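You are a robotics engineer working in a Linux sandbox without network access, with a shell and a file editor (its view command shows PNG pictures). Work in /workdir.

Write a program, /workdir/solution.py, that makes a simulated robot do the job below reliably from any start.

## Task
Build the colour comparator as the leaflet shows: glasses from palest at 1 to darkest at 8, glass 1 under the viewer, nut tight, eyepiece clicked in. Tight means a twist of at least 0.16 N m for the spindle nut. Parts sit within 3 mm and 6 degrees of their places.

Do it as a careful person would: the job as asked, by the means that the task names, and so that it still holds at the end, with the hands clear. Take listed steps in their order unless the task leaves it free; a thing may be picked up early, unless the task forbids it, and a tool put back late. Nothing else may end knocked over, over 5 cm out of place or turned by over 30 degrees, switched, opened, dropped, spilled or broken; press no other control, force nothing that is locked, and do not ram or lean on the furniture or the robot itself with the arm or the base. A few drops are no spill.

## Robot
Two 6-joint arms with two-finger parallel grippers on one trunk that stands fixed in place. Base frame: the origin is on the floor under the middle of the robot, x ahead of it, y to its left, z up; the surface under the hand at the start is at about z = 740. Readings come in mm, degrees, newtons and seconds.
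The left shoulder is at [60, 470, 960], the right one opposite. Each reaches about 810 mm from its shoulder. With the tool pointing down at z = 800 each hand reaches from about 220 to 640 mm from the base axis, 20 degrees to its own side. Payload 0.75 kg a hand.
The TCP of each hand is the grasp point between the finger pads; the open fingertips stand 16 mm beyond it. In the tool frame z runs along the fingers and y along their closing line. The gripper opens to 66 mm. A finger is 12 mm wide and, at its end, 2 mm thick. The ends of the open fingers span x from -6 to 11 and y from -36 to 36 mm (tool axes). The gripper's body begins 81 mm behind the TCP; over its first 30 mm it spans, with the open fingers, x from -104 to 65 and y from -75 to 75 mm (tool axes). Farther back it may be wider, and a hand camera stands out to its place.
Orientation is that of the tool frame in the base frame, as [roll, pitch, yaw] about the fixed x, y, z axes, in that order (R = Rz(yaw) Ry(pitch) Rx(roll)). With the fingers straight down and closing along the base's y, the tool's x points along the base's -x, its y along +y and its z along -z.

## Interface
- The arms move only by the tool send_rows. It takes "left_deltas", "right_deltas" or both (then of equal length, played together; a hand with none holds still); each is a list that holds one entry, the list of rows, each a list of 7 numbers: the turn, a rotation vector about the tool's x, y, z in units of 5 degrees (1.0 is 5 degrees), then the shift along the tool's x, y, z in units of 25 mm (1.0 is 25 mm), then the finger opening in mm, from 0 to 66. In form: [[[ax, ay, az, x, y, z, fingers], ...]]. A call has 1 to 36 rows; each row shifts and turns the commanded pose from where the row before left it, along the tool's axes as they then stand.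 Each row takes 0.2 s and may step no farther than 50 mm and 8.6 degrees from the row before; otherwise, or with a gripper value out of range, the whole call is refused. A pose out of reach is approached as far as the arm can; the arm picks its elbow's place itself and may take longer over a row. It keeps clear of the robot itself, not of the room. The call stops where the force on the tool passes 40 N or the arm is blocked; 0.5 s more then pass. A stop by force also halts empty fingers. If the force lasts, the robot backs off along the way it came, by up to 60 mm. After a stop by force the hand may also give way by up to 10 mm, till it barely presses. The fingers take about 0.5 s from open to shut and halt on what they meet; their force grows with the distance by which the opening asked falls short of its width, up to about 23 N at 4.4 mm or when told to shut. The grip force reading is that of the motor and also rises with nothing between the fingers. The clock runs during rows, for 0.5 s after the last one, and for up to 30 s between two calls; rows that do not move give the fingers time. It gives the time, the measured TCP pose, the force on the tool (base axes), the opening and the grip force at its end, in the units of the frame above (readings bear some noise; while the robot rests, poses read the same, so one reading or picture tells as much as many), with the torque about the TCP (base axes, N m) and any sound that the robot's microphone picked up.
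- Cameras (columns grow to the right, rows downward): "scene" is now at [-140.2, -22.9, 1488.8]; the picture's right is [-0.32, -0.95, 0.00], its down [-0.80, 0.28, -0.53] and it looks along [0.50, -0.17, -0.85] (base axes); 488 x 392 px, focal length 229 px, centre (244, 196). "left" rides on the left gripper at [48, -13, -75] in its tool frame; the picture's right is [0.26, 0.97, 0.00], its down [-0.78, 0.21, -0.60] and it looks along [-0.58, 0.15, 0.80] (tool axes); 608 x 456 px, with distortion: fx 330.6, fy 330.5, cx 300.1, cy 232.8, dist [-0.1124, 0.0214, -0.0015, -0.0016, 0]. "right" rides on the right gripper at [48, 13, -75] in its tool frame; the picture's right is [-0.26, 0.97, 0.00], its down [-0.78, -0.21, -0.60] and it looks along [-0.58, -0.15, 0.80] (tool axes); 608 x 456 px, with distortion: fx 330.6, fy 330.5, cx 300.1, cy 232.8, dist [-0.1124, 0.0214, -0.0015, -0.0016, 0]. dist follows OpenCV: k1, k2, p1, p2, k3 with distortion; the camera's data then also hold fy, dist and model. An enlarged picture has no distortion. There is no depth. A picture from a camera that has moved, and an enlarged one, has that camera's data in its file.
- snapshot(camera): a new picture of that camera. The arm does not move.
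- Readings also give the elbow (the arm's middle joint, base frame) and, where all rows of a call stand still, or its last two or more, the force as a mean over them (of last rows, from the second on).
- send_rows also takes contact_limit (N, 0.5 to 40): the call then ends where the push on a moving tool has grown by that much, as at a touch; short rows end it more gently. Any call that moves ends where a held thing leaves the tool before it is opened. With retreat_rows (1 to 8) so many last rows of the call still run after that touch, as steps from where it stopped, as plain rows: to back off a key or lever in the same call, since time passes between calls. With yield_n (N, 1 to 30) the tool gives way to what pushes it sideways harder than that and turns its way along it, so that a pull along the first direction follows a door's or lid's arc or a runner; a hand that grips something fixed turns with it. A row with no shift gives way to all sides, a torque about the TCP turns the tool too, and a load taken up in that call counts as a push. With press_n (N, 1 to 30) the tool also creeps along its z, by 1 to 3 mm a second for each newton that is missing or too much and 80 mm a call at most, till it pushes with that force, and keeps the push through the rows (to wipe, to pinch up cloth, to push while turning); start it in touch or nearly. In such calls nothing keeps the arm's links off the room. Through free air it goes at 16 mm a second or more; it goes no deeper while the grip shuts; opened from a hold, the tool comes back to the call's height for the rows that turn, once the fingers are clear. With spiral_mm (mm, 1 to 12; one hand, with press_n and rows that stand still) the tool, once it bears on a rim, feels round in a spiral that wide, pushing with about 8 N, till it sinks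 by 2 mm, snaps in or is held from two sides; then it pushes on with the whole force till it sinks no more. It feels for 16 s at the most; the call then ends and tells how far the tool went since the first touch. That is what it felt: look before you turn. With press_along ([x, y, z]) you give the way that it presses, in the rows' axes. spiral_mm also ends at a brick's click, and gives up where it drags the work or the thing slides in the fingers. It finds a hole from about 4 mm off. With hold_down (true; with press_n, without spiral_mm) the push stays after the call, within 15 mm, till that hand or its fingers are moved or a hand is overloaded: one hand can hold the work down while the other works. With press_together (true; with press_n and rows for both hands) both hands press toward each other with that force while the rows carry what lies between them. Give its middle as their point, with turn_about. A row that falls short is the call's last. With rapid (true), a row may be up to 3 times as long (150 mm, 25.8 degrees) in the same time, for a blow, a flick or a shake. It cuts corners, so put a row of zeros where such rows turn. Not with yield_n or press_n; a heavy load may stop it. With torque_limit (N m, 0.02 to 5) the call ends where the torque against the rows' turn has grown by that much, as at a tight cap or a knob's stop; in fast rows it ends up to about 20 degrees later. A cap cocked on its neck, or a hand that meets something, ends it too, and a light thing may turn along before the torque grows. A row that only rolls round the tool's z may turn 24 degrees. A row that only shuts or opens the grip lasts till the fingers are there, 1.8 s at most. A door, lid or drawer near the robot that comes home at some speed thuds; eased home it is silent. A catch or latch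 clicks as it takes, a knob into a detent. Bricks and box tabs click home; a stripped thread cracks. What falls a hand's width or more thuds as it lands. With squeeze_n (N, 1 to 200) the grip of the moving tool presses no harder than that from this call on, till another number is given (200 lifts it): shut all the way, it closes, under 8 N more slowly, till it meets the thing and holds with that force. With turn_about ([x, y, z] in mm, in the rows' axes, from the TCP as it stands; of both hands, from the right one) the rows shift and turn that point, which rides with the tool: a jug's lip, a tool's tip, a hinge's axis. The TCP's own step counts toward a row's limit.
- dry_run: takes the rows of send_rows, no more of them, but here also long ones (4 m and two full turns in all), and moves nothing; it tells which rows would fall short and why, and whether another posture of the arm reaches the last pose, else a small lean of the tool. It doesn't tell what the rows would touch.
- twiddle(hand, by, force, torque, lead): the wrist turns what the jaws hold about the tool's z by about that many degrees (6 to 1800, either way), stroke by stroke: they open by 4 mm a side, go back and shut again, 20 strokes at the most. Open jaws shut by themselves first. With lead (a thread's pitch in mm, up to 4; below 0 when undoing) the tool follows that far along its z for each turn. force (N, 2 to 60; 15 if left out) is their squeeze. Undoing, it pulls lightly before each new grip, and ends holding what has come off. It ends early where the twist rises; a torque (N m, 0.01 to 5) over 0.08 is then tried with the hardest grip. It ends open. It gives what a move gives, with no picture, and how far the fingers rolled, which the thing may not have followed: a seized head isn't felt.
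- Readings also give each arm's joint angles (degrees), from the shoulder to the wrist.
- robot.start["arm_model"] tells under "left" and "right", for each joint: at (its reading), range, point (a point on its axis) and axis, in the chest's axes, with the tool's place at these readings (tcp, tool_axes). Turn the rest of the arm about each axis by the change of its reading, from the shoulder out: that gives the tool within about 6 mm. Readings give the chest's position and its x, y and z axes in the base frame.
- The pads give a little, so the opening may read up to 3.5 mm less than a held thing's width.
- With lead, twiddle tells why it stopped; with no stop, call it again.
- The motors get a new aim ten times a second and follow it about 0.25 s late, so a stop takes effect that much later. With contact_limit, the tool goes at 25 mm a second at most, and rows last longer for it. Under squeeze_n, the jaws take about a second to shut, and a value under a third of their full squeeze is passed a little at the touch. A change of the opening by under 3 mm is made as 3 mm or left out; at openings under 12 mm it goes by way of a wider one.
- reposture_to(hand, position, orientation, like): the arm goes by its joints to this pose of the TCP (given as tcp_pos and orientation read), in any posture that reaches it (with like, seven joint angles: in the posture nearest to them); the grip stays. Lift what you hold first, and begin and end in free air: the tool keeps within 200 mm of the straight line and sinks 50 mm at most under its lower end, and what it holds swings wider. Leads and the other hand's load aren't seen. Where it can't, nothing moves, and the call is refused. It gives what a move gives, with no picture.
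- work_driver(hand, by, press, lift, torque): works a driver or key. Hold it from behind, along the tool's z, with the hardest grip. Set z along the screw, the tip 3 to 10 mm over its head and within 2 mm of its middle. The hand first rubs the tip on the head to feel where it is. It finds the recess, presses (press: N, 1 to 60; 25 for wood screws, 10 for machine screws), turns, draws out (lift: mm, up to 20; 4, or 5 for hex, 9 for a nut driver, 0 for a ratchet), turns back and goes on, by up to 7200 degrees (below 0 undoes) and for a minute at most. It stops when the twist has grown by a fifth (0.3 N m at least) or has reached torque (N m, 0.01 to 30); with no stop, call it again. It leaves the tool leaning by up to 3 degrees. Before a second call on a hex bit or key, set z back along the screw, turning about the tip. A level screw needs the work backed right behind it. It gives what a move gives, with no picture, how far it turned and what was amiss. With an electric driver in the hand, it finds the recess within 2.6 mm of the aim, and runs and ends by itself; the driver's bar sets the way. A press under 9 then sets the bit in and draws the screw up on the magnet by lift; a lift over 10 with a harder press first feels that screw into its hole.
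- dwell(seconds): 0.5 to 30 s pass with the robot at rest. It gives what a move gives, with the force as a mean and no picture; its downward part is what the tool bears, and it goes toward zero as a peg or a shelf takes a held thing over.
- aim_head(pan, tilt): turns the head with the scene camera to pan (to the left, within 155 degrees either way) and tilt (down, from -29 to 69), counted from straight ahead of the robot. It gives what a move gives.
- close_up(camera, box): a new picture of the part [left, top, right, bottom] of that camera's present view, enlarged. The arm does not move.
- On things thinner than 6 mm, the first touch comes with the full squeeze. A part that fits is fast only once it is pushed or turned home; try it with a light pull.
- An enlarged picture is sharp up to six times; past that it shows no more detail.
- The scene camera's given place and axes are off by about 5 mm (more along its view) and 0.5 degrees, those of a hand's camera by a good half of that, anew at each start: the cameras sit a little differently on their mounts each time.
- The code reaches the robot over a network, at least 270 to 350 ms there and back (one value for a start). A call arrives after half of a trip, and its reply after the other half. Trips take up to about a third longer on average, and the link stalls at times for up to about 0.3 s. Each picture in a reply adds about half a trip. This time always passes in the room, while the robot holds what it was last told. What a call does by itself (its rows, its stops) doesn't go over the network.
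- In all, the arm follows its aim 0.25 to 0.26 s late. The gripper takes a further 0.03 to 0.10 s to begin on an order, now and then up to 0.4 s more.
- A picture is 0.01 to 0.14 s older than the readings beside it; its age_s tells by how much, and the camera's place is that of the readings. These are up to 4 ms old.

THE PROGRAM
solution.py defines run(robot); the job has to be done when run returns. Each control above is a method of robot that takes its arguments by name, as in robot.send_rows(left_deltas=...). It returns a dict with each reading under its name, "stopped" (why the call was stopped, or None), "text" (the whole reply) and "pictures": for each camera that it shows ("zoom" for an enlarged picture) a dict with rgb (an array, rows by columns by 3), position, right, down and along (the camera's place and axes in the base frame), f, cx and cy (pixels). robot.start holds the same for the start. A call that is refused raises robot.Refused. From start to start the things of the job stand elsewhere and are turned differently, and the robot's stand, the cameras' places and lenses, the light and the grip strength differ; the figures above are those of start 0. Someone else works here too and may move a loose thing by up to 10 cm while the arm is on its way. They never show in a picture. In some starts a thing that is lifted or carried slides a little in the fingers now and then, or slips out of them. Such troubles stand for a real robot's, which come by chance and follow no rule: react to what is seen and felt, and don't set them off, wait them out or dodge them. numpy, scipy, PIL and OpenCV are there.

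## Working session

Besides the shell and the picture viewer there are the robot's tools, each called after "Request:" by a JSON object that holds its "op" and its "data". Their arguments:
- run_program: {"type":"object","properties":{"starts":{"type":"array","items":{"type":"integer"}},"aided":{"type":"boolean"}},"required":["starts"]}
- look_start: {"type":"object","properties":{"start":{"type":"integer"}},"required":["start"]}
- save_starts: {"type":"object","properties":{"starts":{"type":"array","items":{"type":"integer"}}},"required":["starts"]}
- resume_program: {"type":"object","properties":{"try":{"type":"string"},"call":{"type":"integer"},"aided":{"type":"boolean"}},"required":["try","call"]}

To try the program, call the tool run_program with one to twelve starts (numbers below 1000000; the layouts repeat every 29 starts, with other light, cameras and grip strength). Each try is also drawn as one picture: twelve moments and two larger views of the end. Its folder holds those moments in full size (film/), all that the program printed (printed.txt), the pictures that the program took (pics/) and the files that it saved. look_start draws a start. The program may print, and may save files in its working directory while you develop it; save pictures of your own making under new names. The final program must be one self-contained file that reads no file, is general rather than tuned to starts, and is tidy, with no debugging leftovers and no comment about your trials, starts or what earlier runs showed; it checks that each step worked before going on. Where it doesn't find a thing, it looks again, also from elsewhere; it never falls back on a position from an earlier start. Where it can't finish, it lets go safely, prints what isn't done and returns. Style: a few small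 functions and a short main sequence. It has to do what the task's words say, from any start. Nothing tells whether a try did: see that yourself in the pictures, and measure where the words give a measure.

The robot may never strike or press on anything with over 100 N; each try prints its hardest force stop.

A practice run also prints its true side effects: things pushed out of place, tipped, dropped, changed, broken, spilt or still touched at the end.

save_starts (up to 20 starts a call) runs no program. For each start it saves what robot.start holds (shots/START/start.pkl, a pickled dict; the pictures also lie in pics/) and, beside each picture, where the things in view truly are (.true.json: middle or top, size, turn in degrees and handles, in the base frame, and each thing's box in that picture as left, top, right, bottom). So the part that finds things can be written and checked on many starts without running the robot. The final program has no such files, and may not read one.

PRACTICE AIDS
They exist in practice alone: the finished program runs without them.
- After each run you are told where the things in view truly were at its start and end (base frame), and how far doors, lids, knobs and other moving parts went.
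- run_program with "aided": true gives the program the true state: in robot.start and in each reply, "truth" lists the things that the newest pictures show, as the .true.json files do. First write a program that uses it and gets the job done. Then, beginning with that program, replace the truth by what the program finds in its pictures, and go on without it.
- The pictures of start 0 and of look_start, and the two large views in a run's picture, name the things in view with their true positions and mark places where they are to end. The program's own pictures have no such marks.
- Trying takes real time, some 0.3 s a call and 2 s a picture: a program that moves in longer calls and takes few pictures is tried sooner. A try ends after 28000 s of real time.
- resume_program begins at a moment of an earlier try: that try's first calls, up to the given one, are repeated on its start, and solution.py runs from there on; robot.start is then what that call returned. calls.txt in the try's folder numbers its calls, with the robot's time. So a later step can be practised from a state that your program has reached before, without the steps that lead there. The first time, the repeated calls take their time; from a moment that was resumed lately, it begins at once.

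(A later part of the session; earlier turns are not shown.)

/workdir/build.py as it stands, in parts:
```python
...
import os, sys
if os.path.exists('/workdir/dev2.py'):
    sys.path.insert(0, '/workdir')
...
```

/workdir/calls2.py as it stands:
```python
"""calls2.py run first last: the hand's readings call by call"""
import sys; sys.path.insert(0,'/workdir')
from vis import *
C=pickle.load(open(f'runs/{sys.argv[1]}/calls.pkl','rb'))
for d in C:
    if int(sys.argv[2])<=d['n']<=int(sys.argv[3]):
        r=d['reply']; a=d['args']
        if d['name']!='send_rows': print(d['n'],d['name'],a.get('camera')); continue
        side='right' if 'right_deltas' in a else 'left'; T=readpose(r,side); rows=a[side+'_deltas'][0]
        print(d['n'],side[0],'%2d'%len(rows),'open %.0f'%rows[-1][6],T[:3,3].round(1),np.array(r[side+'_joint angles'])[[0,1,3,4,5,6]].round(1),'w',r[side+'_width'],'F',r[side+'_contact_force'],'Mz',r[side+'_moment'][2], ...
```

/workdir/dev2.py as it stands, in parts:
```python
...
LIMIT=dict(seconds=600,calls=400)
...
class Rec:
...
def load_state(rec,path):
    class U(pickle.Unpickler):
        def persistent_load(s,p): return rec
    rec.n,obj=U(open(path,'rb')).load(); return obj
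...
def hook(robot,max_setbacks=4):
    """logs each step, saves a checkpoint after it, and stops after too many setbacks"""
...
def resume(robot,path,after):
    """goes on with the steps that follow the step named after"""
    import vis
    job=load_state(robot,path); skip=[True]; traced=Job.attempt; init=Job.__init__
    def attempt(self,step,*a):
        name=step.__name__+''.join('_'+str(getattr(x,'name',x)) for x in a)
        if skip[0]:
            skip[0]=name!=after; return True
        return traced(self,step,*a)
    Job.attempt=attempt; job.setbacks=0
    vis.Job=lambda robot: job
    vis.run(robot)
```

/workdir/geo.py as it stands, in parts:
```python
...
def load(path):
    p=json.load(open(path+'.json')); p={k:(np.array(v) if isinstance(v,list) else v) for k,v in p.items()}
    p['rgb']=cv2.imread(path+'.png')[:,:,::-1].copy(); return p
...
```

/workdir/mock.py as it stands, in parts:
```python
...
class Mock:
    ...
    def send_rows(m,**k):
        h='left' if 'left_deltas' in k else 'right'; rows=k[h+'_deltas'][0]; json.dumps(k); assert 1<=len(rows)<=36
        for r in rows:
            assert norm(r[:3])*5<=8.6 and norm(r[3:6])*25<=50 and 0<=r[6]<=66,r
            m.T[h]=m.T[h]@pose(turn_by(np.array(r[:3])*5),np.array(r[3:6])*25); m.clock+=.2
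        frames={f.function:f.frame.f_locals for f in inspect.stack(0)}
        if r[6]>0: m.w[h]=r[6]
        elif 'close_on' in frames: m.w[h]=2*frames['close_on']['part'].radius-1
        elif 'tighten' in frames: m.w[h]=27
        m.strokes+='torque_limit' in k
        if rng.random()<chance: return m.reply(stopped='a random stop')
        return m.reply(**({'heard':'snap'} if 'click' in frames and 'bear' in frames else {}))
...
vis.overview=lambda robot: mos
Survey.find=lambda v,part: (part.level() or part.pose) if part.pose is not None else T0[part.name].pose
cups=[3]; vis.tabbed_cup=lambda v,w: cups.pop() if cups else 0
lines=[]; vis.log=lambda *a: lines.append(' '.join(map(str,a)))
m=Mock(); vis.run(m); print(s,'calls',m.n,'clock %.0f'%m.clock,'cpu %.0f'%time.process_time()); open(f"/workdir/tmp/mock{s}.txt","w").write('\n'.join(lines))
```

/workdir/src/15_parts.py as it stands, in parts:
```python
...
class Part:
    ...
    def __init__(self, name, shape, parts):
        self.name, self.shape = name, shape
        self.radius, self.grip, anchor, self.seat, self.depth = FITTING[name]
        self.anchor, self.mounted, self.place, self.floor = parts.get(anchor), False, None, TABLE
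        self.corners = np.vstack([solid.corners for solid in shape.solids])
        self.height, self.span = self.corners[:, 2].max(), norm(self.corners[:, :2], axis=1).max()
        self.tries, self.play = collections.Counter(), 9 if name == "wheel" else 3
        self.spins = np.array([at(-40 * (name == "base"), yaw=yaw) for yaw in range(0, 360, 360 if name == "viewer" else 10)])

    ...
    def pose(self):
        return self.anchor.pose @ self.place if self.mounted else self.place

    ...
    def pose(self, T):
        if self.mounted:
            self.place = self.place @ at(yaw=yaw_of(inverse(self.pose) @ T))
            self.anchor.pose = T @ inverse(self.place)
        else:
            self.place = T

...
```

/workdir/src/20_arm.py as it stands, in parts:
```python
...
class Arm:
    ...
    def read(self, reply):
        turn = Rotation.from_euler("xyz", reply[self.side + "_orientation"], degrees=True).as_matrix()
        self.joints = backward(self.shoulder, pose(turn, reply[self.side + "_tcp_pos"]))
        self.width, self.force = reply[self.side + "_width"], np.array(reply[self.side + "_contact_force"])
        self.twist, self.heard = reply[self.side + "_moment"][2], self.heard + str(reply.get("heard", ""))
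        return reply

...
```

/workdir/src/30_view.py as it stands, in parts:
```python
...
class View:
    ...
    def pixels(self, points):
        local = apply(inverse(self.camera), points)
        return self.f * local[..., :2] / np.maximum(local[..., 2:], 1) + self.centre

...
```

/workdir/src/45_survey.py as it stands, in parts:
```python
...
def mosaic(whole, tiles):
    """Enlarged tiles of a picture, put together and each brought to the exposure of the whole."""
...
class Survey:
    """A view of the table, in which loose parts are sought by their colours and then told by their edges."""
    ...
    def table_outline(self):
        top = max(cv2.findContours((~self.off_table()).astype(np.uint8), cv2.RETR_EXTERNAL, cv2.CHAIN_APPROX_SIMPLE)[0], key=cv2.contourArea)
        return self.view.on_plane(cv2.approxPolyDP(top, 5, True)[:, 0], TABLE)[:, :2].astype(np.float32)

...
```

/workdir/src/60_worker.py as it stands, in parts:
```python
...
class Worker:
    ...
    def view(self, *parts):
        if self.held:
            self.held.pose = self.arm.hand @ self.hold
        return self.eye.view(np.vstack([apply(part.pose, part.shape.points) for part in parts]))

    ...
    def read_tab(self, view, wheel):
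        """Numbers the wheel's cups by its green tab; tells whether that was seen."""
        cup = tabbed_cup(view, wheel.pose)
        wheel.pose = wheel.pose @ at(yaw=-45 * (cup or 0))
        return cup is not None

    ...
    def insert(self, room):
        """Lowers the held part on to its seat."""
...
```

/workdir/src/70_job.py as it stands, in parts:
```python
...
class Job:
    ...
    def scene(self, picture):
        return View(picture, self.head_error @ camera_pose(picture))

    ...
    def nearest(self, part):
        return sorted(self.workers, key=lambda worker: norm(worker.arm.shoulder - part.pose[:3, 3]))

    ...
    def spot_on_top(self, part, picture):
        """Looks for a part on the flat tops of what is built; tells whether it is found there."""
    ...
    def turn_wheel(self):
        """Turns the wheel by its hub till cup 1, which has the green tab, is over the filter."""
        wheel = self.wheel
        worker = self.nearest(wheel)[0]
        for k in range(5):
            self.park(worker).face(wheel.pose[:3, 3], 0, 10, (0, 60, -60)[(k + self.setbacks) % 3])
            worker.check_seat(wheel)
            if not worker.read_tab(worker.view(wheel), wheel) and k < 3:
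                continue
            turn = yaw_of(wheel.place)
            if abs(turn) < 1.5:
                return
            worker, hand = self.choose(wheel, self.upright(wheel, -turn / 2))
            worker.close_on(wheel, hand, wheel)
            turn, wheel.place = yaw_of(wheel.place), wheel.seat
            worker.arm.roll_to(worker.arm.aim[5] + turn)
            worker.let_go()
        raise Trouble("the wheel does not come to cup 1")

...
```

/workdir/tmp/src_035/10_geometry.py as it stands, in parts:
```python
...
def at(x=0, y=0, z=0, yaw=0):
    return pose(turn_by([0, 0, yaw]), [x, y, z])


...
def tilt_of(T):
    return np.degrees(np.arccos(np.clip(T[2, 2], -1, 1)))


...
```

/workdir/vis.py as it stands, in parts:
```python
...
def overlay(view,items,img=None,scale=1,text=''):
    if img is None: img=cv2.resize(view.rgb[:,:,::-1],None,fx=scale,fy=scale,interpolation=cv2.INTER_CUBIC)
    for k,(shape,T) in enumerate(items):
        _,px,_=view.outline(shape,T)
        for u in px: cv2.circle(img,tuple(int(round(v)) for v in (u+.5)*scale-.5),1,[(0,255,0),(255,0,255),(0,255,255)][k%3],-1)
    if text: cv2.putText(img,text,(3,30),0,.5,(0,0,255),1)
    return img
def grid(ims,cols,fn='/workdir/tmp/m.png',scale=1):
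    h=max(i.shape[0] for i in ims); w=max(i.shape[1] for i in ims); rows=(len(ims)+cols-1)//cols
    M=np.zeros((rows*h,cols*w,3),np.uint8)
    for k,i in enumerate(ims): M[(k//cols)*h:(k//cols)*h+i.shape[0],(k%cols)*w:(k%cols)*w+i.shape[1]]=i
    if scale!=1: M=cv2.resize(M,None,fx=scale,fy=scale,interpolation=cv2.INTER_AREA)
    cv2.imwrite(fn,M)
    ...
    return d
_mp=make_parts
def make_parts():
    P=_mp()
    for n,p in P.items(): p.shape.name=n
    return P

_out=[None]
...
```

```bash
cd /workdir && cat > tmp/ed.py <<'EOF'
def sub(path,old,new,n=1):
    p='/workdir/src/'+path if path[0].isdigit() else '/workdir/'+path; t=open(p).read()
    assert t.count(old)>=1 and (n==0 or t.count(old)==n),(path,old,t.count(old))
    open(p,'w').write(t.replace(old,new))
EOF
cat > tmp/e.py <<'EOF'
exec(open('/workdir/tmp/ed.py').read())
f='70_job.py'
sub(f,'''        wheel = self.wheel
        worker = self.nearest(wheel)[0]
''','''        wheel, numbered = self.wheel, self.parts["white"].mounted
        worker = self.nearest(wheel)[0]
''')
sub(f,'''            if not worker.read_tab(worker.view(wheel), wheel) and k < 3:
                continue
''','''            numbered |= worker.read_tab(worker.view(wheel), wheel)
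            if not numbered:
                continue
''')
sub('vis.py','''_mp=make_parts
def make_parts():
    P=_mp()
    for n,p in P.items(): p.shape.name=n
    return P
''','''_ki=Kit.__init__
def _named(P):
    _ki(P)
    for n,p in P.items(): p.shape.name=n
Kit.__init__=_named; make_parts=Kit
''')
sub('dev2.py','''    job=load_state(robot,path); skip''','''    job=load_state(robot,path); renew(job); skip''')
open('/workdir/dev2.py','a').write('''def renew(job):
    """brings a pickled job up to the present classes"""
    K=Kit(); K.table=getattr(job.parts,'table',None)
    for n,p in job.parts.items():
        for k,v in K[n].__dict__.items():
            if k not in('anchor','mounted','place','tries','floor') and not(k=='seat' and p.mounted) or k not in p.__dict__: setattr(p,k,v)
        K[n]=p
    job.parts=K; job.stale=True
    for w in job.workers: w.parts=K
''')
sub('mock.py',"Survey.find=lambda v,part:","vis.turned_over=lambda v,p: False\nSurvey.find=lambda v,part,*a:")
sub('mock.py',"        frames={f.function:f.frame.f_locals for f in inspect.stack(0)}\n","        frames={f.function:f.frame.f_locals for f in inspect.stack(0)}\n        if 'start_thread' in frames and 'move' in frames: m.T[h]=at(z=-10)@m.T[h]\n")
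sub('mock.py',"cups=[3]; vis.tabbed_cup=lambda v,w: cups.pop() if cups else 0","cups=[3]; vis.tabbed_cup=lambda v,w: cups.pop() if cups else 0")
EOF
python tmp/e.py; for s in 5 10 ; do (timeout 500 python mock.py $s 2>&1 | tail -8; grep -h "tow\|route" tmp/mock$s.txt | cut -c1-130 | head -40) > tmp/o$s.txt & done; wait; cat tmp/o5.txt tmp/o10.txt
```

```text
The colour comparator is built.
5 calls 715 clock 1289 cpu 24
  tow [-40 -40] cost 10.5, staying inf []
  tow [0 0] cost 4.9, staying 4.9 []
  route filter right (0, 0) cost 0.0 + 0.0 None
  route wheel left (-48, 0) cost 2.1 + 3.9 None
  route white left (0, 0) cost 0.0 + 6.4 (array([425.,  70., 739.]), 0)
  route white right (24, 0) cost 0.7 + 0.6 None
  route cream right (24, 0) cost 0.9 + 0.6 None
  route yellow right (24, 0) cost 1.1 + 0.6 None
  route gold right (12, 0) cost 0.1 + 0.1 None
  route orange right (0, 0) cost 0.0 + 0.2 None
  route red left (-48, 0) cost 3.8 + 3.5 None
  route brown right (24, 0) cost 2.0 + 0.6 None
  route black left (0, 0) cost 0.0 + 4.8 (array([355.,   0., 739.]), 0)
  route black right (0, 0) cost 0.0 + 0.0 None
  route cover right (0, 0) cost 0.0 + 0.0 None
  route nut right (0, 0) cost 0.0 + 0.0 None
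  route cell right (0, 0) cost 0.0 + 0.0 None
  route shield right (-24, 0) cost 4.4 + 2.6 None
  route viewer right (0, 180) cost 0.1 + 0.1 None
  route eyepiece right (90, 0) cost 0.0 + 12.1 (array([ 506., -505.,  754.]), 88)
  route eyepiece right (36, 0) cost 2.4 + 5.6 (array([ 506., -490.,  739.]), 0)
  route eyepiece right (0, 0) cost 0.0 + 0.0 None
The colour comparator is built.
10 calls 774 clock 1443 cpu 30
  tow [-120    0] cost 15.5, staying inf ['cream', 'cell']
  route cream right (0, 0) cost 0.0 + 5.0 (array([ 390., -315.,  739.]), 0)
  tow [-120    0] cost 10.5, staying inf ['cell']
  route cell left (12, 0) cost 0.2 + 5.4 (array([522., 175., 740.]), 0)
  tow [-120    0] cost 9.1, staying inf []
  tow [-60   0] cost 7.9, staying inf []
  tow [0 0] cost 4.1, staying 4.1 []
  route filter left (24, 0) cost 0.7 + 1.1 None
  route wheel left (-24, 0) cost 0.8 + 0.9 None
  route white left (24, 0) cost 0.6 + 1.1 None
  route cream right (-12, 0) cost 0.1 + 0.1 None
  route yellow left (12, 0) cost 0.1 + 0.4 None
  route gold left (-48, 0) cost 3.4 + 2.1 None
  route orange left (12, 0) cost 0.2 + 0.2 None
  route red left (12, 0) cost 0.2 + 0.2 None
  route brown left (24, 0) cost 0.6 + 0.5 None
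  route black right (-48, 0) cost 9.2 + 4.1 None
  route cover right (0, 0) cost 0.1 + 0.0 None
  route nut right (0, 0) cost 0.0 + 0.0 None
  route cell left (0, 0) cost 0.0 + 6.3 (array([382., 105., 740.]), 0)
  route cell right (24, 0) cost 1.0 + 0.6 None
  route shield right (-36, 0) cost 9.3 + 8.0 (array([ 555., -210.,  740.]), 0)
  route shield right (0, 0) cost 0.1 + 2.0 None
  route viewer right (0, 0) cost 0.1 + 0.3 None
  route eyepiece right (-90, 0) cost 2.5 + 12.2 (array([ 555., -434.,  754.]), 88)
  route eyepiece right (-48, 0) cost 1.7 + 6.2 (array([ 540., -420.,  739.]), 0)
  route eyepiece right (0, 0) cost 0.0 + 0.0 None
```

```bash
cd /workdir && ls runs/035_start12 | grep -v fit | head -40; ls runs/035_start12/pics | tail -30; cat runs/035_start12/pics/$(ls runs/035_start12/pics | grep json | tail -1) | head -c 900; grep -n CHECKPOINT runs/035_start12/out.txt | tail -4; cat sv.py | head -30
```

```text
calls.pkl
calls.txt
film
film.png
out.txt
pics
printed.txt
solution.py
state_get_bearings.pkl
state_mount_black.pkl
state_mount_brown.pkl
state_mount_cover.pkl
state_mount_cream.pkl
state_mount_filter.pkl
state_mount_gold.pkl
state_mount_nut.pkl
state_mount_orange.pkl
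state_mount_red.pkl
state_mount_wheel.pkl
state_mount_white.pkl
state_mount_yellow.pkl
state_place_base.pkl
state_turn_wheel_False.pkl
state_turn_wheel_True.pkl
747_zoom.json
747_zoom.png
748_zoom.json
748_zoom.png
750_zoom.json
750_zoom.png
752_zoom.json
752_zoom.png
754_zoom.json
754_zoom.png
757_zoom.json
757_zoom.png
759_zoom.json
759_zoom.png
762_zoom.json
762_zoom.png
764_zoom.json
764_zoom.png
767_zoom.json
767_zoom.png
769_zoom.json
769_zoom.png
772_zoom.json
772_zoom.png
774_zoom.json
774_zoom.png
778_zoom.json
778_zoom.png
780_zoom.json
780_zoom.png
{"position": [259.3, 414.6, 985.4], "right": [-0.8465, 0.5314, -0.0335], "down": [0.4177, 0.7018, 0.5771], "along": [0.3302, 0.4744, -0.8159], "f": 284.3, "cx": 297.8, "cy": 230.5, "age_s": 0.036}420:CHECKPOINT mount_black call 376
427:CHECKPOINT turn_wheel_False call 379
452:CHECKPOINT mount_cover call 409
752:CHECKPOINT mount_nut call 733
"""offline survey data: mosaics + truth"""
import sys; sys.path.insert(0,'/workdir')
from dev2 import *
def old_data(s):
    D=pickle.load(open(f'/workdir/runs/008_start{s}/log.pkl','rb'))
    cs=[c for c in D['calls'] if c['note']=='survey']
    class R:
        k=0
        def snapshot(s,camera): return cs[0]['reply']
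    full=cs[0]['reply']['pictures']['scene']; tiles=[c['reply']['pictures']['zoom'] for c in cs[1:]]
    truth={}
    for c in D['calls']:
        for t in c['reply'].get('truth',[]):
            if short(t['name']) and short(t['name']) not in truth: truth[short(t['name'])]=t
    return full,tiles,truth
```

```bash
cd /workdir && cat >> dev2.py <<'EOF'
def overviews(run):
    """the mosaics that a run took, by call number"""
    from PIL import Image
    C=pickle.load(open(f'/workdir/runs/{run}/calls.pkl','rb')); out={}
    def pic(n,cam):
        f=glob.glob(f'/workdir/runs/{run}/pics/{n:03d}_{cam}.png')[0]
        return dict(json.load(open(f[:-3]+'json')),rgb=np.array(Image.open(f).convert('RGB')))
    for k,c in enumerate(C):
        if c['name']=='snapshot' and C[k+1:] and C[k+1]['name']=='close_up' and C[k+1]['args']['camera']=='scene':
            tiles=list(itertools.takewhile(lambda d:d['name']=='close_up' and d['args']['camera']=='scene',C[k+1:]))
            out[c['n']]=lambda c=c,tiles=tiles: mosaic(pic(c['n'],'scene'),[pic(t['n'],'zoom') for t in tiles])
    return out
def offline_state(path):
    r=Rec.__new__(Rec); job=load_state(r,path); renew(job); return job
EOF
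cat > tmp/a.py <<'EOF'
import sys; sys.path.insert(0,'/workdir')
from dev2 import *
import vis; vis.log=lambda *a: print(*a) if 'find' in a[0] else None
ims=[]
for run in ('035_start12','035_start14'):
    O=overviews(run); print(list(O)); job=offline_state(f'runs/{run}/state_mount_cover.pkl')
    pic=O[[n for n in O if n>(430 if run[-1]=='2' else 625)][0]](); nut=job.parts['nut']; t=time.process_time()
    print(job.spot_on_top(nut,pic),nut.pose[:3,3],tilt_of(nut.pose),nut.floor,time.process_time()-t)
    v=job.scene(pic); im=overlay(v,[(nut.shape,nut.pose)]); c=v.pixels(job.base.pose[:3,3]); ims.append(cv2.getRectSubPix(im,(500,400),tuple(c)))
    print(Survey(v,[]).table_outline().round().tolist())
grid(ims,2,scale=1.5)
EOF
python - < tmp/a.py; grep -h "truth nut" runs/035_start1[24]/out.txt
```

```text
[4, 42, 284, 443, 508, 578, 623, 694]
   truth nut [489.0, -146.0, 814.0] yaw -140.0 tilt 178 [806.0, 822.0]
   truth nut [489.0, -146.0, 814.0] yaw -140.0 tilt 178 [806.0, 822.0]Traceback (most recent call last):
  File "<stdin>", line 7, in <module>
  File "/workdir/dev2.py", line 104, in <lambda>
    out[c['n']]=lambda c=c,tiles=tiles: mosaic(pic(c['n'],'scene'),[pic(t['n'],'zoom') for t in tiles])
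                                               ~~~^^^^^^^^^^^^^^^^
  File "/workdir/dev2.py", line 99, in pic
    f=glob.glob(f'/workdir/runs/{run}/pics/{n:03d}_{cam}.png')[0]
      ~~~~~~~~~~~~~~~~~~~~~~~~~~~~~~~~~~~~~~~~~~~~~~~~~~~~~~~~^^^
IndexError: list index out of range
```

View /workdir/tmp/m.png

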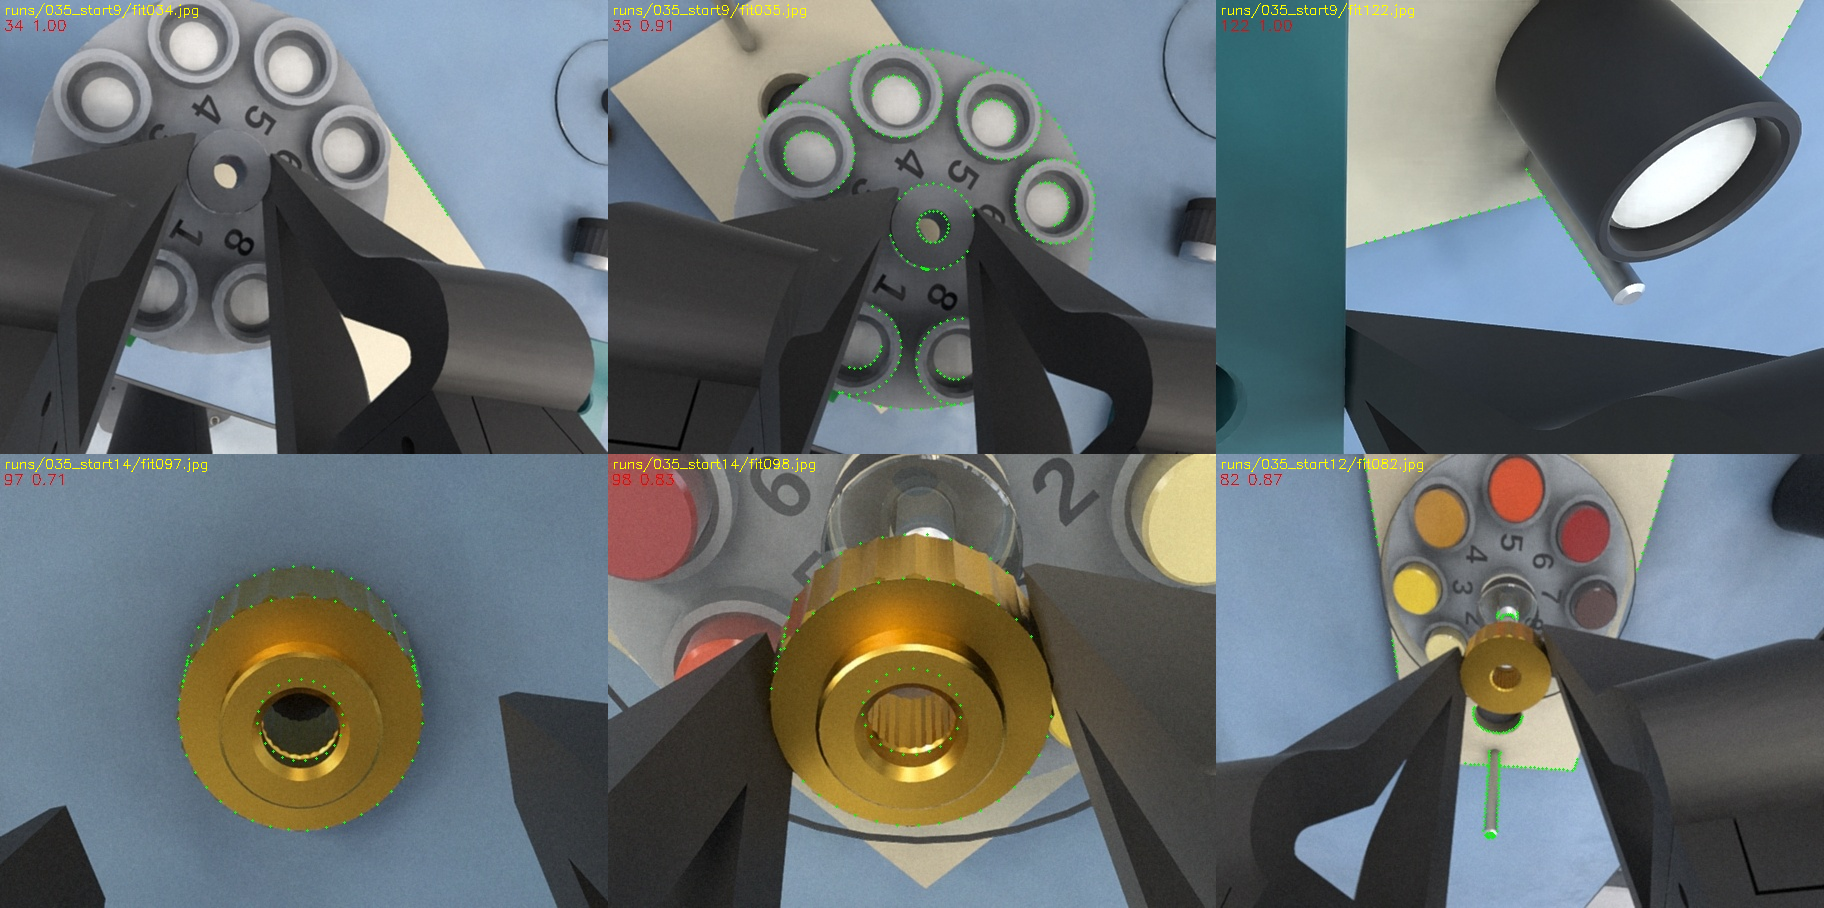

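```bash
cd /workdir && ls runs/035_start12/pics | grep png | tr '\n' ' '; echo; ls runs/035_start14/pics | grep png | tr '\n' ' '; du -sh runs; df -h /workdir | tail -1
```

```text
000_left.png 000_right.png 000_scene.png 005_scene.png 006_zoom.png 007_zoom.png 008_zoom.png 009_zoom.png 010_zoom.png 011_zoom.png 012_zoom.png 013_zoom.png 016_zoom.png 018_zoom.png 021_zoom.png 024_zoom.png 028_zoom.png 031_zoom.png 035_zoom.png 037_zoom.png 040_zoom.png 043_zoom.png 047_zoom.png 050_zoom.png 052_scene.png 053_scene.png 054_zoom.png 055_zoom.png 056_zoom.png 057_zoom.png 058_zoom.png 059_zoom.png 060_zoom.png 061_zoom.png 062_scene.png 066_zoom.png 078_zoom.png 079_zoom.png 091_zoom.png 095_scene.png 099_zoom.png 111_zoom.png 113_zoom.png 131_zoom.png 136_zoom.png 137_zoom.png 139_zoom.png 154_zoom.png 155_zoom.png 157_scene.png 160_zoom.png 171_zoom.png 172_zoom.png 184_zoom.png 187_scene.png 191_zoom.png 204_zoom.png 205_zoom.png 216_zoom.png 220_scene.png 223_zoom.png 234_zoom.png 235_zoom.png 246_zoom.png 250_scene.png 253_zoom.png 264_zoom.png 265_zoom.png 282_zoom.png 285_zoom.png 287_scene.png 290_zoom.png 300_zoom.png 301_zoom.png 314_zoom.png 317_scene.png 318_scene.png 319_zoom.png 320_zoom.png 321_zoom.png 322_zoom.png 323_zoom.png 324_zoom.png 325_zoom.png 326_zoom.png 329_zoom.png 340_zoom.png 341_zoom.png 353_zoom.png 355_scene.png 358_zoom.png 368_zoom.png 369_zoom.png 381_zoom.png 383_scene.png 386_zoom.png 396_zoom.png 397_zoom.png 410_zoom.png 413_zoom.png 416_zoom.png 418_scene.png 421_zoom.png 430_zoom.png 432_zoom.png 447_zoom.png 449_scene.png 452_zoom.png 461_zoom.png 462_zoom.png 473_zoom.png 475_zoom.png 477_zoom.png 479_zoom.png 481_scene.png 482_scene.png 483_zoom.png 484_zoom.png 485_zoom.png 486_zoom.png 487_zoom.png 488_zoom.png 489_zoom.png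 490_zoom.png 492_zoom.png 494_zoom.png 496_zoom.png 499_zoom.png 501_zoom.png 504_zoom.png 506_zoom.png 510_zoom.png 512_zoom.png 515_zoom.png 517_zoom.png 520_zoom.png 522_zoom.png 525_zoom.png 536_zoom.png 548_scene.png 549_scene.png 550_zoom.png 551_zoom.png 552_zoom.png 553_zoom.png 554_zoom.png 555_zoom.png 556_zoom.png 557_zoom.png 559_zoom.png 561_zoom.png 563_zoom.png 566_zoom.png 568_zoom.png 571_zoom.png 573_zoom.png 577_zoom.png 579_zoom.png 582_zoom.png 584_zoom.png 587_zoom.png 589_zoom.png 592_zoom.png 594_zoom.png 596_zoom.png 598_zoom.png 601_zoom.png 603_zoom.png 607_zoom.png 609_zoom.png 611_zoom.png 613_zoom.png 615_zoom.png 617_zoom.png 619_scene.png 620_scene.png 621_scene.png 622_zoom.png 623_zoom.png 624_zoom.png 625_zoom.png 626_zoom.png 627_zoom.png 628_zoom.png 629_zoom.png 631_zoom.png 633_zoom.png 635_zoom.png 638_zoom.png 640_zoom.png 643_zoom.png 645_zoom.png 648_zoom.png 650_zoom.png 653_zoom.png 656_zoom.png 659_zoom.png 661_zoom.png 666_scene.png 667_scene.png 668_zoom.png 669_zoom.png 670_zoom.png 671_zoom.png 672_zoom.png 673_zoom.png 674_zoom.png 675_zoom.png 677_zoom.png 679_zoom.png 681_zoom.png 684_zoom.png 686_zoom.png 689_zoom.png 691_zoom.png 694_zoom.png 696_zoom.png 700_zoom.png 702_zoom.png 705_zoom.png 707_zoom.png 710_zoom.png 712_zoom.png 714_zoom.png 717_zoom.png 719_zoom.png 721_zoom.png 724_zoom.png 727_zoom.png 729_zoom.png 732_zoom.png 734_zoom.png 736_zoom.png 738_scene.png 739_scene.png 740_scene.png 741_zoom.png 742_zoom.png 743_zoom.png 744_zoom.png 745_zoom.png 746_zoom.png 747_zoom.png 748_zoom.png 750_zoom.png 752_zoom.png 754_zoom.png 757_zoom.png 759_zoom.png 762_zoom.png 764_zoom.png 767_zoom.png 769_zoom.png 772_zoom.png 774_zoom.png 778_zoom.png 780_zoom.png 
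000_left.png 000_right.png 000_scene.png 005_scene.png 006_zoom.png 007_zoom.png 008_zoom.png 009_zoom.png 010_zoom.png 011_zoom.png 012_zoom.png 013_zoom.png 016_zoom.png 018_zoom.png 021_zoom.png 024_zoom.png 028_zoom.png 031_zoom.png 035_zoom.png 037_zoom.png 040_zoom.png 043_zoom.png 047_zoom.png 050_zoom.png 053_scene.png 054_scene.png 055_zoom.png 056_zoom.png 057_zoom.png 058_zoom.png 059_zoom.png 060_zoom.png 061_zoom.png 062_zoom.png 065_zoom.png 081_scene.png 082_scene.png 083_zoom.png 084_zoom.png 085_zoom.png 086_zoom.png 087_zoom.png 088_zoom.png 089_zoom.png 090_zoom.png 091_scene.png 094_zoom.png 106_zoom.png 107_zoom.png 120_zoom.png 124_zoom.png 126_scene.png 129_zoom.png 140_zoom.png 153_zoom.png 163_zoom.png 166_zoom.png 182_zoom.png 186_zoom.png 187_zoom.png 189_zoom.png 202_zoom.png 203_zoom.png 205_scene.png 208_zoom.png 210_zoom.png 223_zoom.png 224_zoom.png 235_zoom.png 239_scene.png 242_zoom.png 253_zoom.png 266_zoom.png 276_zoom.png 277_zoom.png 290_zoom.png 293_scene.png 296_zoom.png 306_zoom.png 319_zoom.png 330_zoom.png 331_zoom.png 342_zoom.png 346_scene.png 349_zoom.png 361_scene.png 362_scene.png 363_zoom.png 364_zoom.png 365_zoom.png 366_zoom.png 367_zoom.png 368_zoom.png 369_zoom.png 370_zoom.png 373_zoom.png 384_zoom.png 385_zoom.png 396_zoom.png 399_zoom.png 401_scene.png 404_zoom.png 414_zoom.png 426_zoom.png 436_zoom.png 437_zoom.png 448_zoom.png 452_scene.png 455_zoom.png 465_zoom.png 466_zoom.png 478_zoom.png 482_scene.png 485_zoom.png 495_zoom.png 508_zoom.png 518_zoom.png 519_zoom.png 531_zoom.png 534_scene.png 537_zoom.png 547_zoom.png 548_zoom.png 559_zoom.png 562_zoom.png 565_zoom.png 578_zoom.png 580_scene.png 583_zoom.png 592_zoom.png 594_zoom.png 609_zoom.png 611_scene.png 614_zoom.png 626_scene.png 627_scene.png 628_zoom.png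 629_zoom.png 630_zoom.png 631_zoom.png 632_zoom.png 633_zoom.png 634_zoom.png 635_zoom.png 638_zoom.png 647_zoom.png 648_zoom.png 660_zoom.png 663_scene.png 666_zoom.png 668_zoom.png 679_scene.png 680_scene.png 681_zoom.png 682_zoom.png 683_zoom.png 684_zoom.png 685_zoom.png 686_zoom.png 687_zoom.png 688_zoom.png 691_zoom.png 702_scene.png 703_scene.png 704_zoom.png 705_zoom.png 706_zoom.png 707_zoom.png 708_zoom.png 709_zoom.png 710_zoom.png 711_zoom.png 713_zoom.png 715_zoom.png 717_zoom.png 720_zoom.png 722_zoom.png 724_zoom.png 727_zoom.png 729_zoom.png 732_zoom.png 735_zoom.png 737_zoom.png 739_zoom.png 741_scene.png 743_zoom.png 745_zoom.png 756_scene.png 757_scene.png 758_zoom.png 759_zoom.png 760_zoom.png 761_zoom.png 762_zoom.png 763_zoom.png 764_zoom.png 765_zoom.png 768_zoom.png 770_zoom.png 782_scene.png 783_scene.png 784_zoom.png 785_zoom.png 786_zoom.png 787_zoom.png 788_zoom.png 789_zoom.png 790_zoom.png 791_zoom.png 793_zoom.png 795_zoom.png 797_zoom.png 799_zoom.png 801_zoom.png 804_zoom.png 807_zoom.png 809_zoom.png 811_zoom.png 813_zoom.png 816_zoom.png 819_zoom.png 822_scene.png 825_zoom.png 827_zoom.png 839_scene.png 840_scene.png 841_zoom.png 842_zoom.png 843_zoom.png 844_zoom.png 845_zoom.png 846_zoom.png 847_zoom.png 848_zoom.png 851_zoom.png 853_zoom.png 3.8G	runs
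/dev/vda        252G  5.4G   76G   7% /
```

```bash
cd /workdir && cat > tmp/e.py <<'EOF'
exec(open('/workdir/tmp/ed.py').read())
sub('dev2.py','''        f=glob.glob(f'/workdir/runs/{run}/pics/{n:03d}_{cam}.png')[0]
''','''        F=sorted((f for f in glob.glob(f'/workdir/runs/{run}/pics/*.png') if '/000_' not in f),key=lambda f:int(os.path.basename(f).split('_')[0]))
        N=[c['n'] for c in C if c['name'] in('snapshot','close_up','aim_head')]; f=F[N.index(n)+len(F)-len(N)]
''')
EOF
python tmp/e.py; python - < tmp/a.py
```

```text
[4, 42, 284, 443, 508, 578, 623, 694]Traceback (most recent call last):
  File "<stdin>", line 8, in <module>
  File "/workdir/src/70_job.py", line 86, in spot_on_top
    for flat in flats[::-1] * (part.span < 25):
                ~~~~~~~~~~~~^~~~~~~~~~~~~~~~~~
TypeError: can't multiply sequence by non-int of type 'numpy.bool'
```

View /workdir/tmp/m.png

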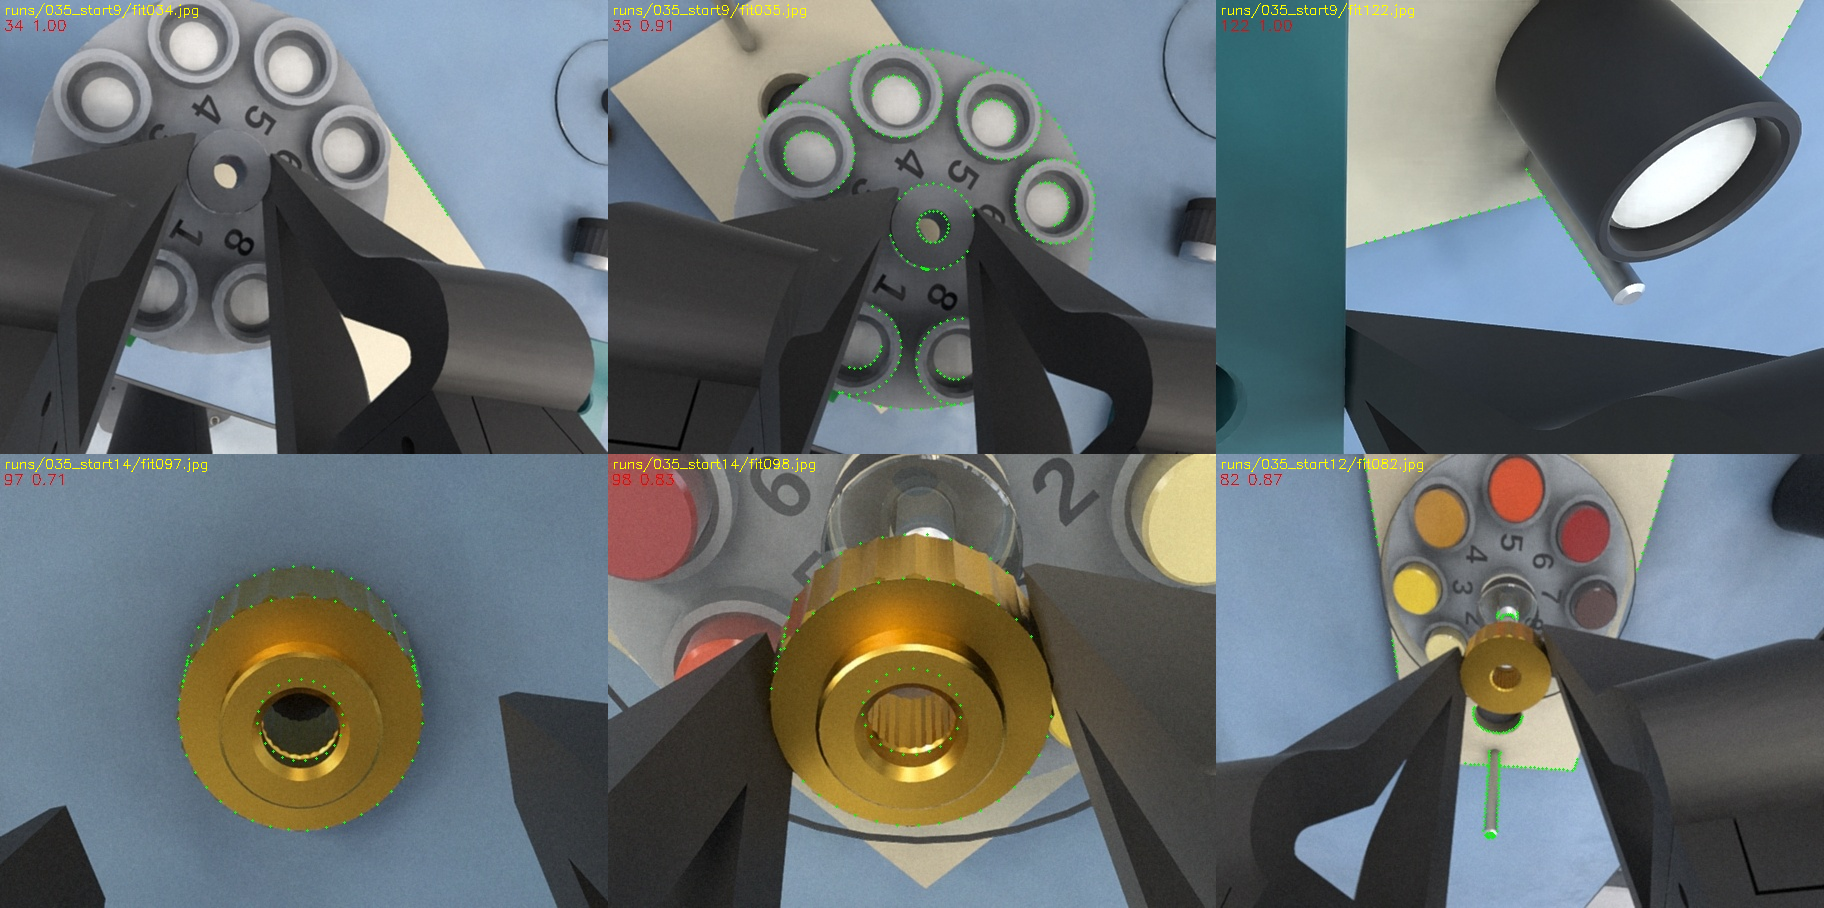

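```bash
cd /workdir && cat > tmp/e.py <<'EOF'
exec(open('/workdir/tmp/ed.py').read())
sub('15_parts.py','self.corners[:, 2].max(), norm(self.corners[:, :2], axis=1).max()','float(self.corners[:, 2].max()), float(norm(self.corners[:, :2], axis=1).max())')
EOF
python tmp/e.py; rm tmp/m.png; python - < tmp/a.py
```

```text
[4, 42, 284, 443, 508, 578, 623, 694]
   find nut 807.1058235988999 0.57
True [ 485.4  -100.39  807.1 ] 0.024292999581183725 807.1058235988999 0.872191623
[[254.0, 525.0], [250.0, -9.0], [256.0, -697.0], [268.0, -705.0], [664.0, -697.0], [932.0, -706.0], [950.0, -696.0], [950.0, -322.0], [926.0, -306.0], [702.0, -250.0], [703.0, -63.0], [724.0, 167.0], [924.0, 194.0], [928.0, 205.0], [951.0, 207.0], [933.0, 532.0]]
[4, 42, 66, 325, 584, 636, 659, 712, 738, 794]
   find nut 807.2111217038035 0.61
True [ 488.6  -147.26  807.21] 0.01688626797115264 807.2111217038035 0.7919070030000004
[[262.0, 517.0], [256.0, 514.0], [259.0, 56.0], [254.0, -85.0], [262.0, -706.0], [295.0, -711.0], [492.0, -708.0], [906.0, -717.0], [965.0, -707.0], [962.0, -267.0], [732.0, -228.0], [676.0, 72.0], [678.0, 195.0], [880.0, 236.0], [936.0, 258.0], [936.0, 323.0], [959.0, 334.0], [958.0, 514.0], [935.0, 510.0], [927.0, 529.0], [858.0, 518.0], [855.0, 526.0], [716.0, 518.0]]
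```

```bash
cd /workdir && sed -n '612,622p' runs/035_start14/calls.txt | cut -c1-150; python calls2.py 035_start14 612 619 | cut -c1-170; cat >> dev2.py <<'EOF'
def resume_later(robot,path,after,n):
    """as resume, but the robot has gone on since the checkpoint"""
    global load_state
    plain=load_state
    def load_state(robot,path):
        job=plain(robot,path); robot.n=n
        for w in job.workers:
            w.arm.read(robot.start); w.arm.aim=w.arm.joints; w.arm.way=np.zeros(6); w.arm.opening=max(w.arm.width,40)
        return job
    resume(robot,path,after)
EOF
cat > res.py <<'EOF'
"""res.py run checkpoint [call]: solution.py = resume of that run"""
import sys
run,after=sys.argv[1:3]
tail=f"dev2.resume_later(robot,'/workdir/runs/{run}/state_{after}.pkl','{after}',{sys.argv[3]})" if sys.argv[3:] else f"dev2.resume(robot,'/workdir/runs/{run}/state_{after}.pkl','{after}')"
open('/workdir/solution.py','w').write(f'''import sys; sys.path.insert(0,'/workdir')
import dev2
dev2.LIMIT.update(seconds=1800,calls=700)
@dev2.dev
def run(robot):
    dev2.hook(robot,6); {tail}
''')
EOF
python res.py 035_start14 mount_cover 616
```

```text
612 1014.5 s send_rows
613 1019.0 s send_rows
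614 1020.3 s send_rows
615 1021.4 s send_rows
616 1023.4 s send_rows
617 1023.8 s close_up
618 1031.5 s send_rows
619 1031.9 s snapshot
620 1040.2 s send_rows
621 1041.2 s send_rows
622 1041.6 s close_up
612 r  1 open 0 [ 513.7 -133.8  847.6] [36.6 52.4 46.9 -0.2 82.2 -8.7] w 26.6 F [-11.3, -9.1, -0.9] Mz -0.03   
613 r 18 open 0 [ 512.9 -133.8  845.5] [ 36.6  52.7  46.8  -0.1  82.4 134.6] w 26.6 F [-12.1, -8.9, -0.1] Mz -0.01   {'torque_limit': 0.2}
614 r  2 open 0 [ 512.  -134.1  845.6] [ 36.6  52.7  46.8   0.   82.7 134.7] w 26.6 F [-6.3, -5.2, -1.9] Mz -0.01   
615 r  1 open 39 [ 511.9 -134.2  845.7] [ 36.6  52.7  46.8   0.   82.7 134.7] w 38.6 F [4.4, 3.6, 0.0] Mz 0.01   
616 r  5 open 39 [ 510.1 -135.   875.3] [ 36.6  51.   44.3   0.1  87.1 134.7] w 38.6 F [-1.9, -1.1, -5.9] Mz 0.0   
617 close_up right
618 r 28 open 66 [ 326.3 -520.2 1002.1] [-10.8 -14.5 116.8   0.1  79.2 -14.9] w 65.6 F [9.4, 0.0, 0.8] Mz -0.04   
619 snapshot scene
```

Request:
{"op": "resume_program", "data": {"try": "035_start14", "call": 616, "aided": true}}

```text
start 14: the program ran to its end; ended at 1111 s after 46 calls; force stops 0; side effects: none; picture: runs/036_start14/film.png
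truly, at the start (base frame, mm): comparator base middle [502.0, -99.0, 792.0], turned 171.0 degrees; daylight filter middle [325.0, -295.0, 746.0], turned -60.0 degrees; colour wheel middle [526.0, 102.0, 750.0], turned -88.0 degrees; white glass standard middle [617.0, 159.0, 747.0], turned 15.0 degrees; cream glass standard middle [565.0, 206.0, 747.0], turned -15.0 degrees; yellow glass standard middle [464.0, 197.0, 747.0], turned -98.0 degrees; gold glass standard middle [370.0, 70.0, 747.0], turned 103.0 degrees; orange glass standard middle [452.0, 299.0, 747.0], turned -99.0 degrees; red glass standard middle [301.0, 84.0, 747.0], turned 14.0 degrees; brown glass standard middle [398.0, 159.0, 747.0], turned -4.0 degrees; wheel cover middle [468.0, -309.0, 748.0], turned -151.0 degrees; sample cell middle [329.0, -21.0, 777.0], turned -40.0 degrees; light shield middle [334.0, -437.0, 775.0], turned 51.0 degrees; prism viewer middle [437.0, -531.0, 753.0], turned 24.0 degrees; spindle nut middle [339.0, -212.0, 748.0], turned -26.0 degrees; eyepiece middle [590.0, -340.0, 754.0], turned 40.0 degrees
truly, at the end (base frame, mm): comparator base middle [476.0, -118.0, 792.0], turned 161.0 degrees; colour wheel middle [514.0, -131.0, 795.0], turned 161.0 degrees; white glass standard middle [475.0, -117.0, 796.0], turned -66.0 degrees; cream glass standard middle [497.0, -93.0, 796.0], turned -87.0 degrees; yellow glass standard middle [529.0, -91.0, 796.0], turned 173.0 degrees; gold glass standard middle [553.0, -113.0, 796.0], turned 110.0 degrees; orange glass standard middle [554.0, -145.0, 796.0], turned -129.0 degrees; red glass standard middle [533.0, -169.0, 796.0], turned -22.0 degrees; brown glass standard middle [501.0, -171.0, 796.0], turned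 -57.0 degrees; black glass standard middle [477.0, -149.0, 796.0], turned -27.0 degrees; wheel cover middle [514.0, -131.0, 812.0], turned 179.0 degrees; sample cell middle [329.0, -21.0, 777.0], turned -40.0 degrees; light shield middle [334.0, -437.0, 775.0], turned 51.0 degrees; prism viewer middle [437.0, -531.0, 753.0], turned 24.0 degrees; spindle nut middle [489.0, -146.0, 814.0], turned -140.0 degrees; eyepiece middle [590.0, -340.0, 754.0], turned 40.0 degrees
Trouble: the nut lies the other way round.
Trouble: the right hand does not settle over its place.
Trouble: row 1 steps farther than a row can; nothing moved.
Trouble: row 1 steps farther than a row can; nothing moved.
Trouble: row 1 steps farther than a row can; nothing moved.
Trouble: row 1 steps farther than a row can; nothing moved.
Trouble: row 1 steps farther than a row can; nothing moved.
Trouble: row 1 steps farther than a row can; nothing moved.
EXCEPTION ~^^^^^^^^^^^^^^^^^
  File "/workdir/dev2.py", line 24, in save_state
    with open(f'state_{name}.pkl','wb') as f: _P(f).dump((rec.n,obj))
                                              ~~~~~~~~~~^^^^^^^^^^^^^
_pickle.PicklingError: Can't pickle <class 'vis.Job'>: it's not the same object as vis.Job
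```

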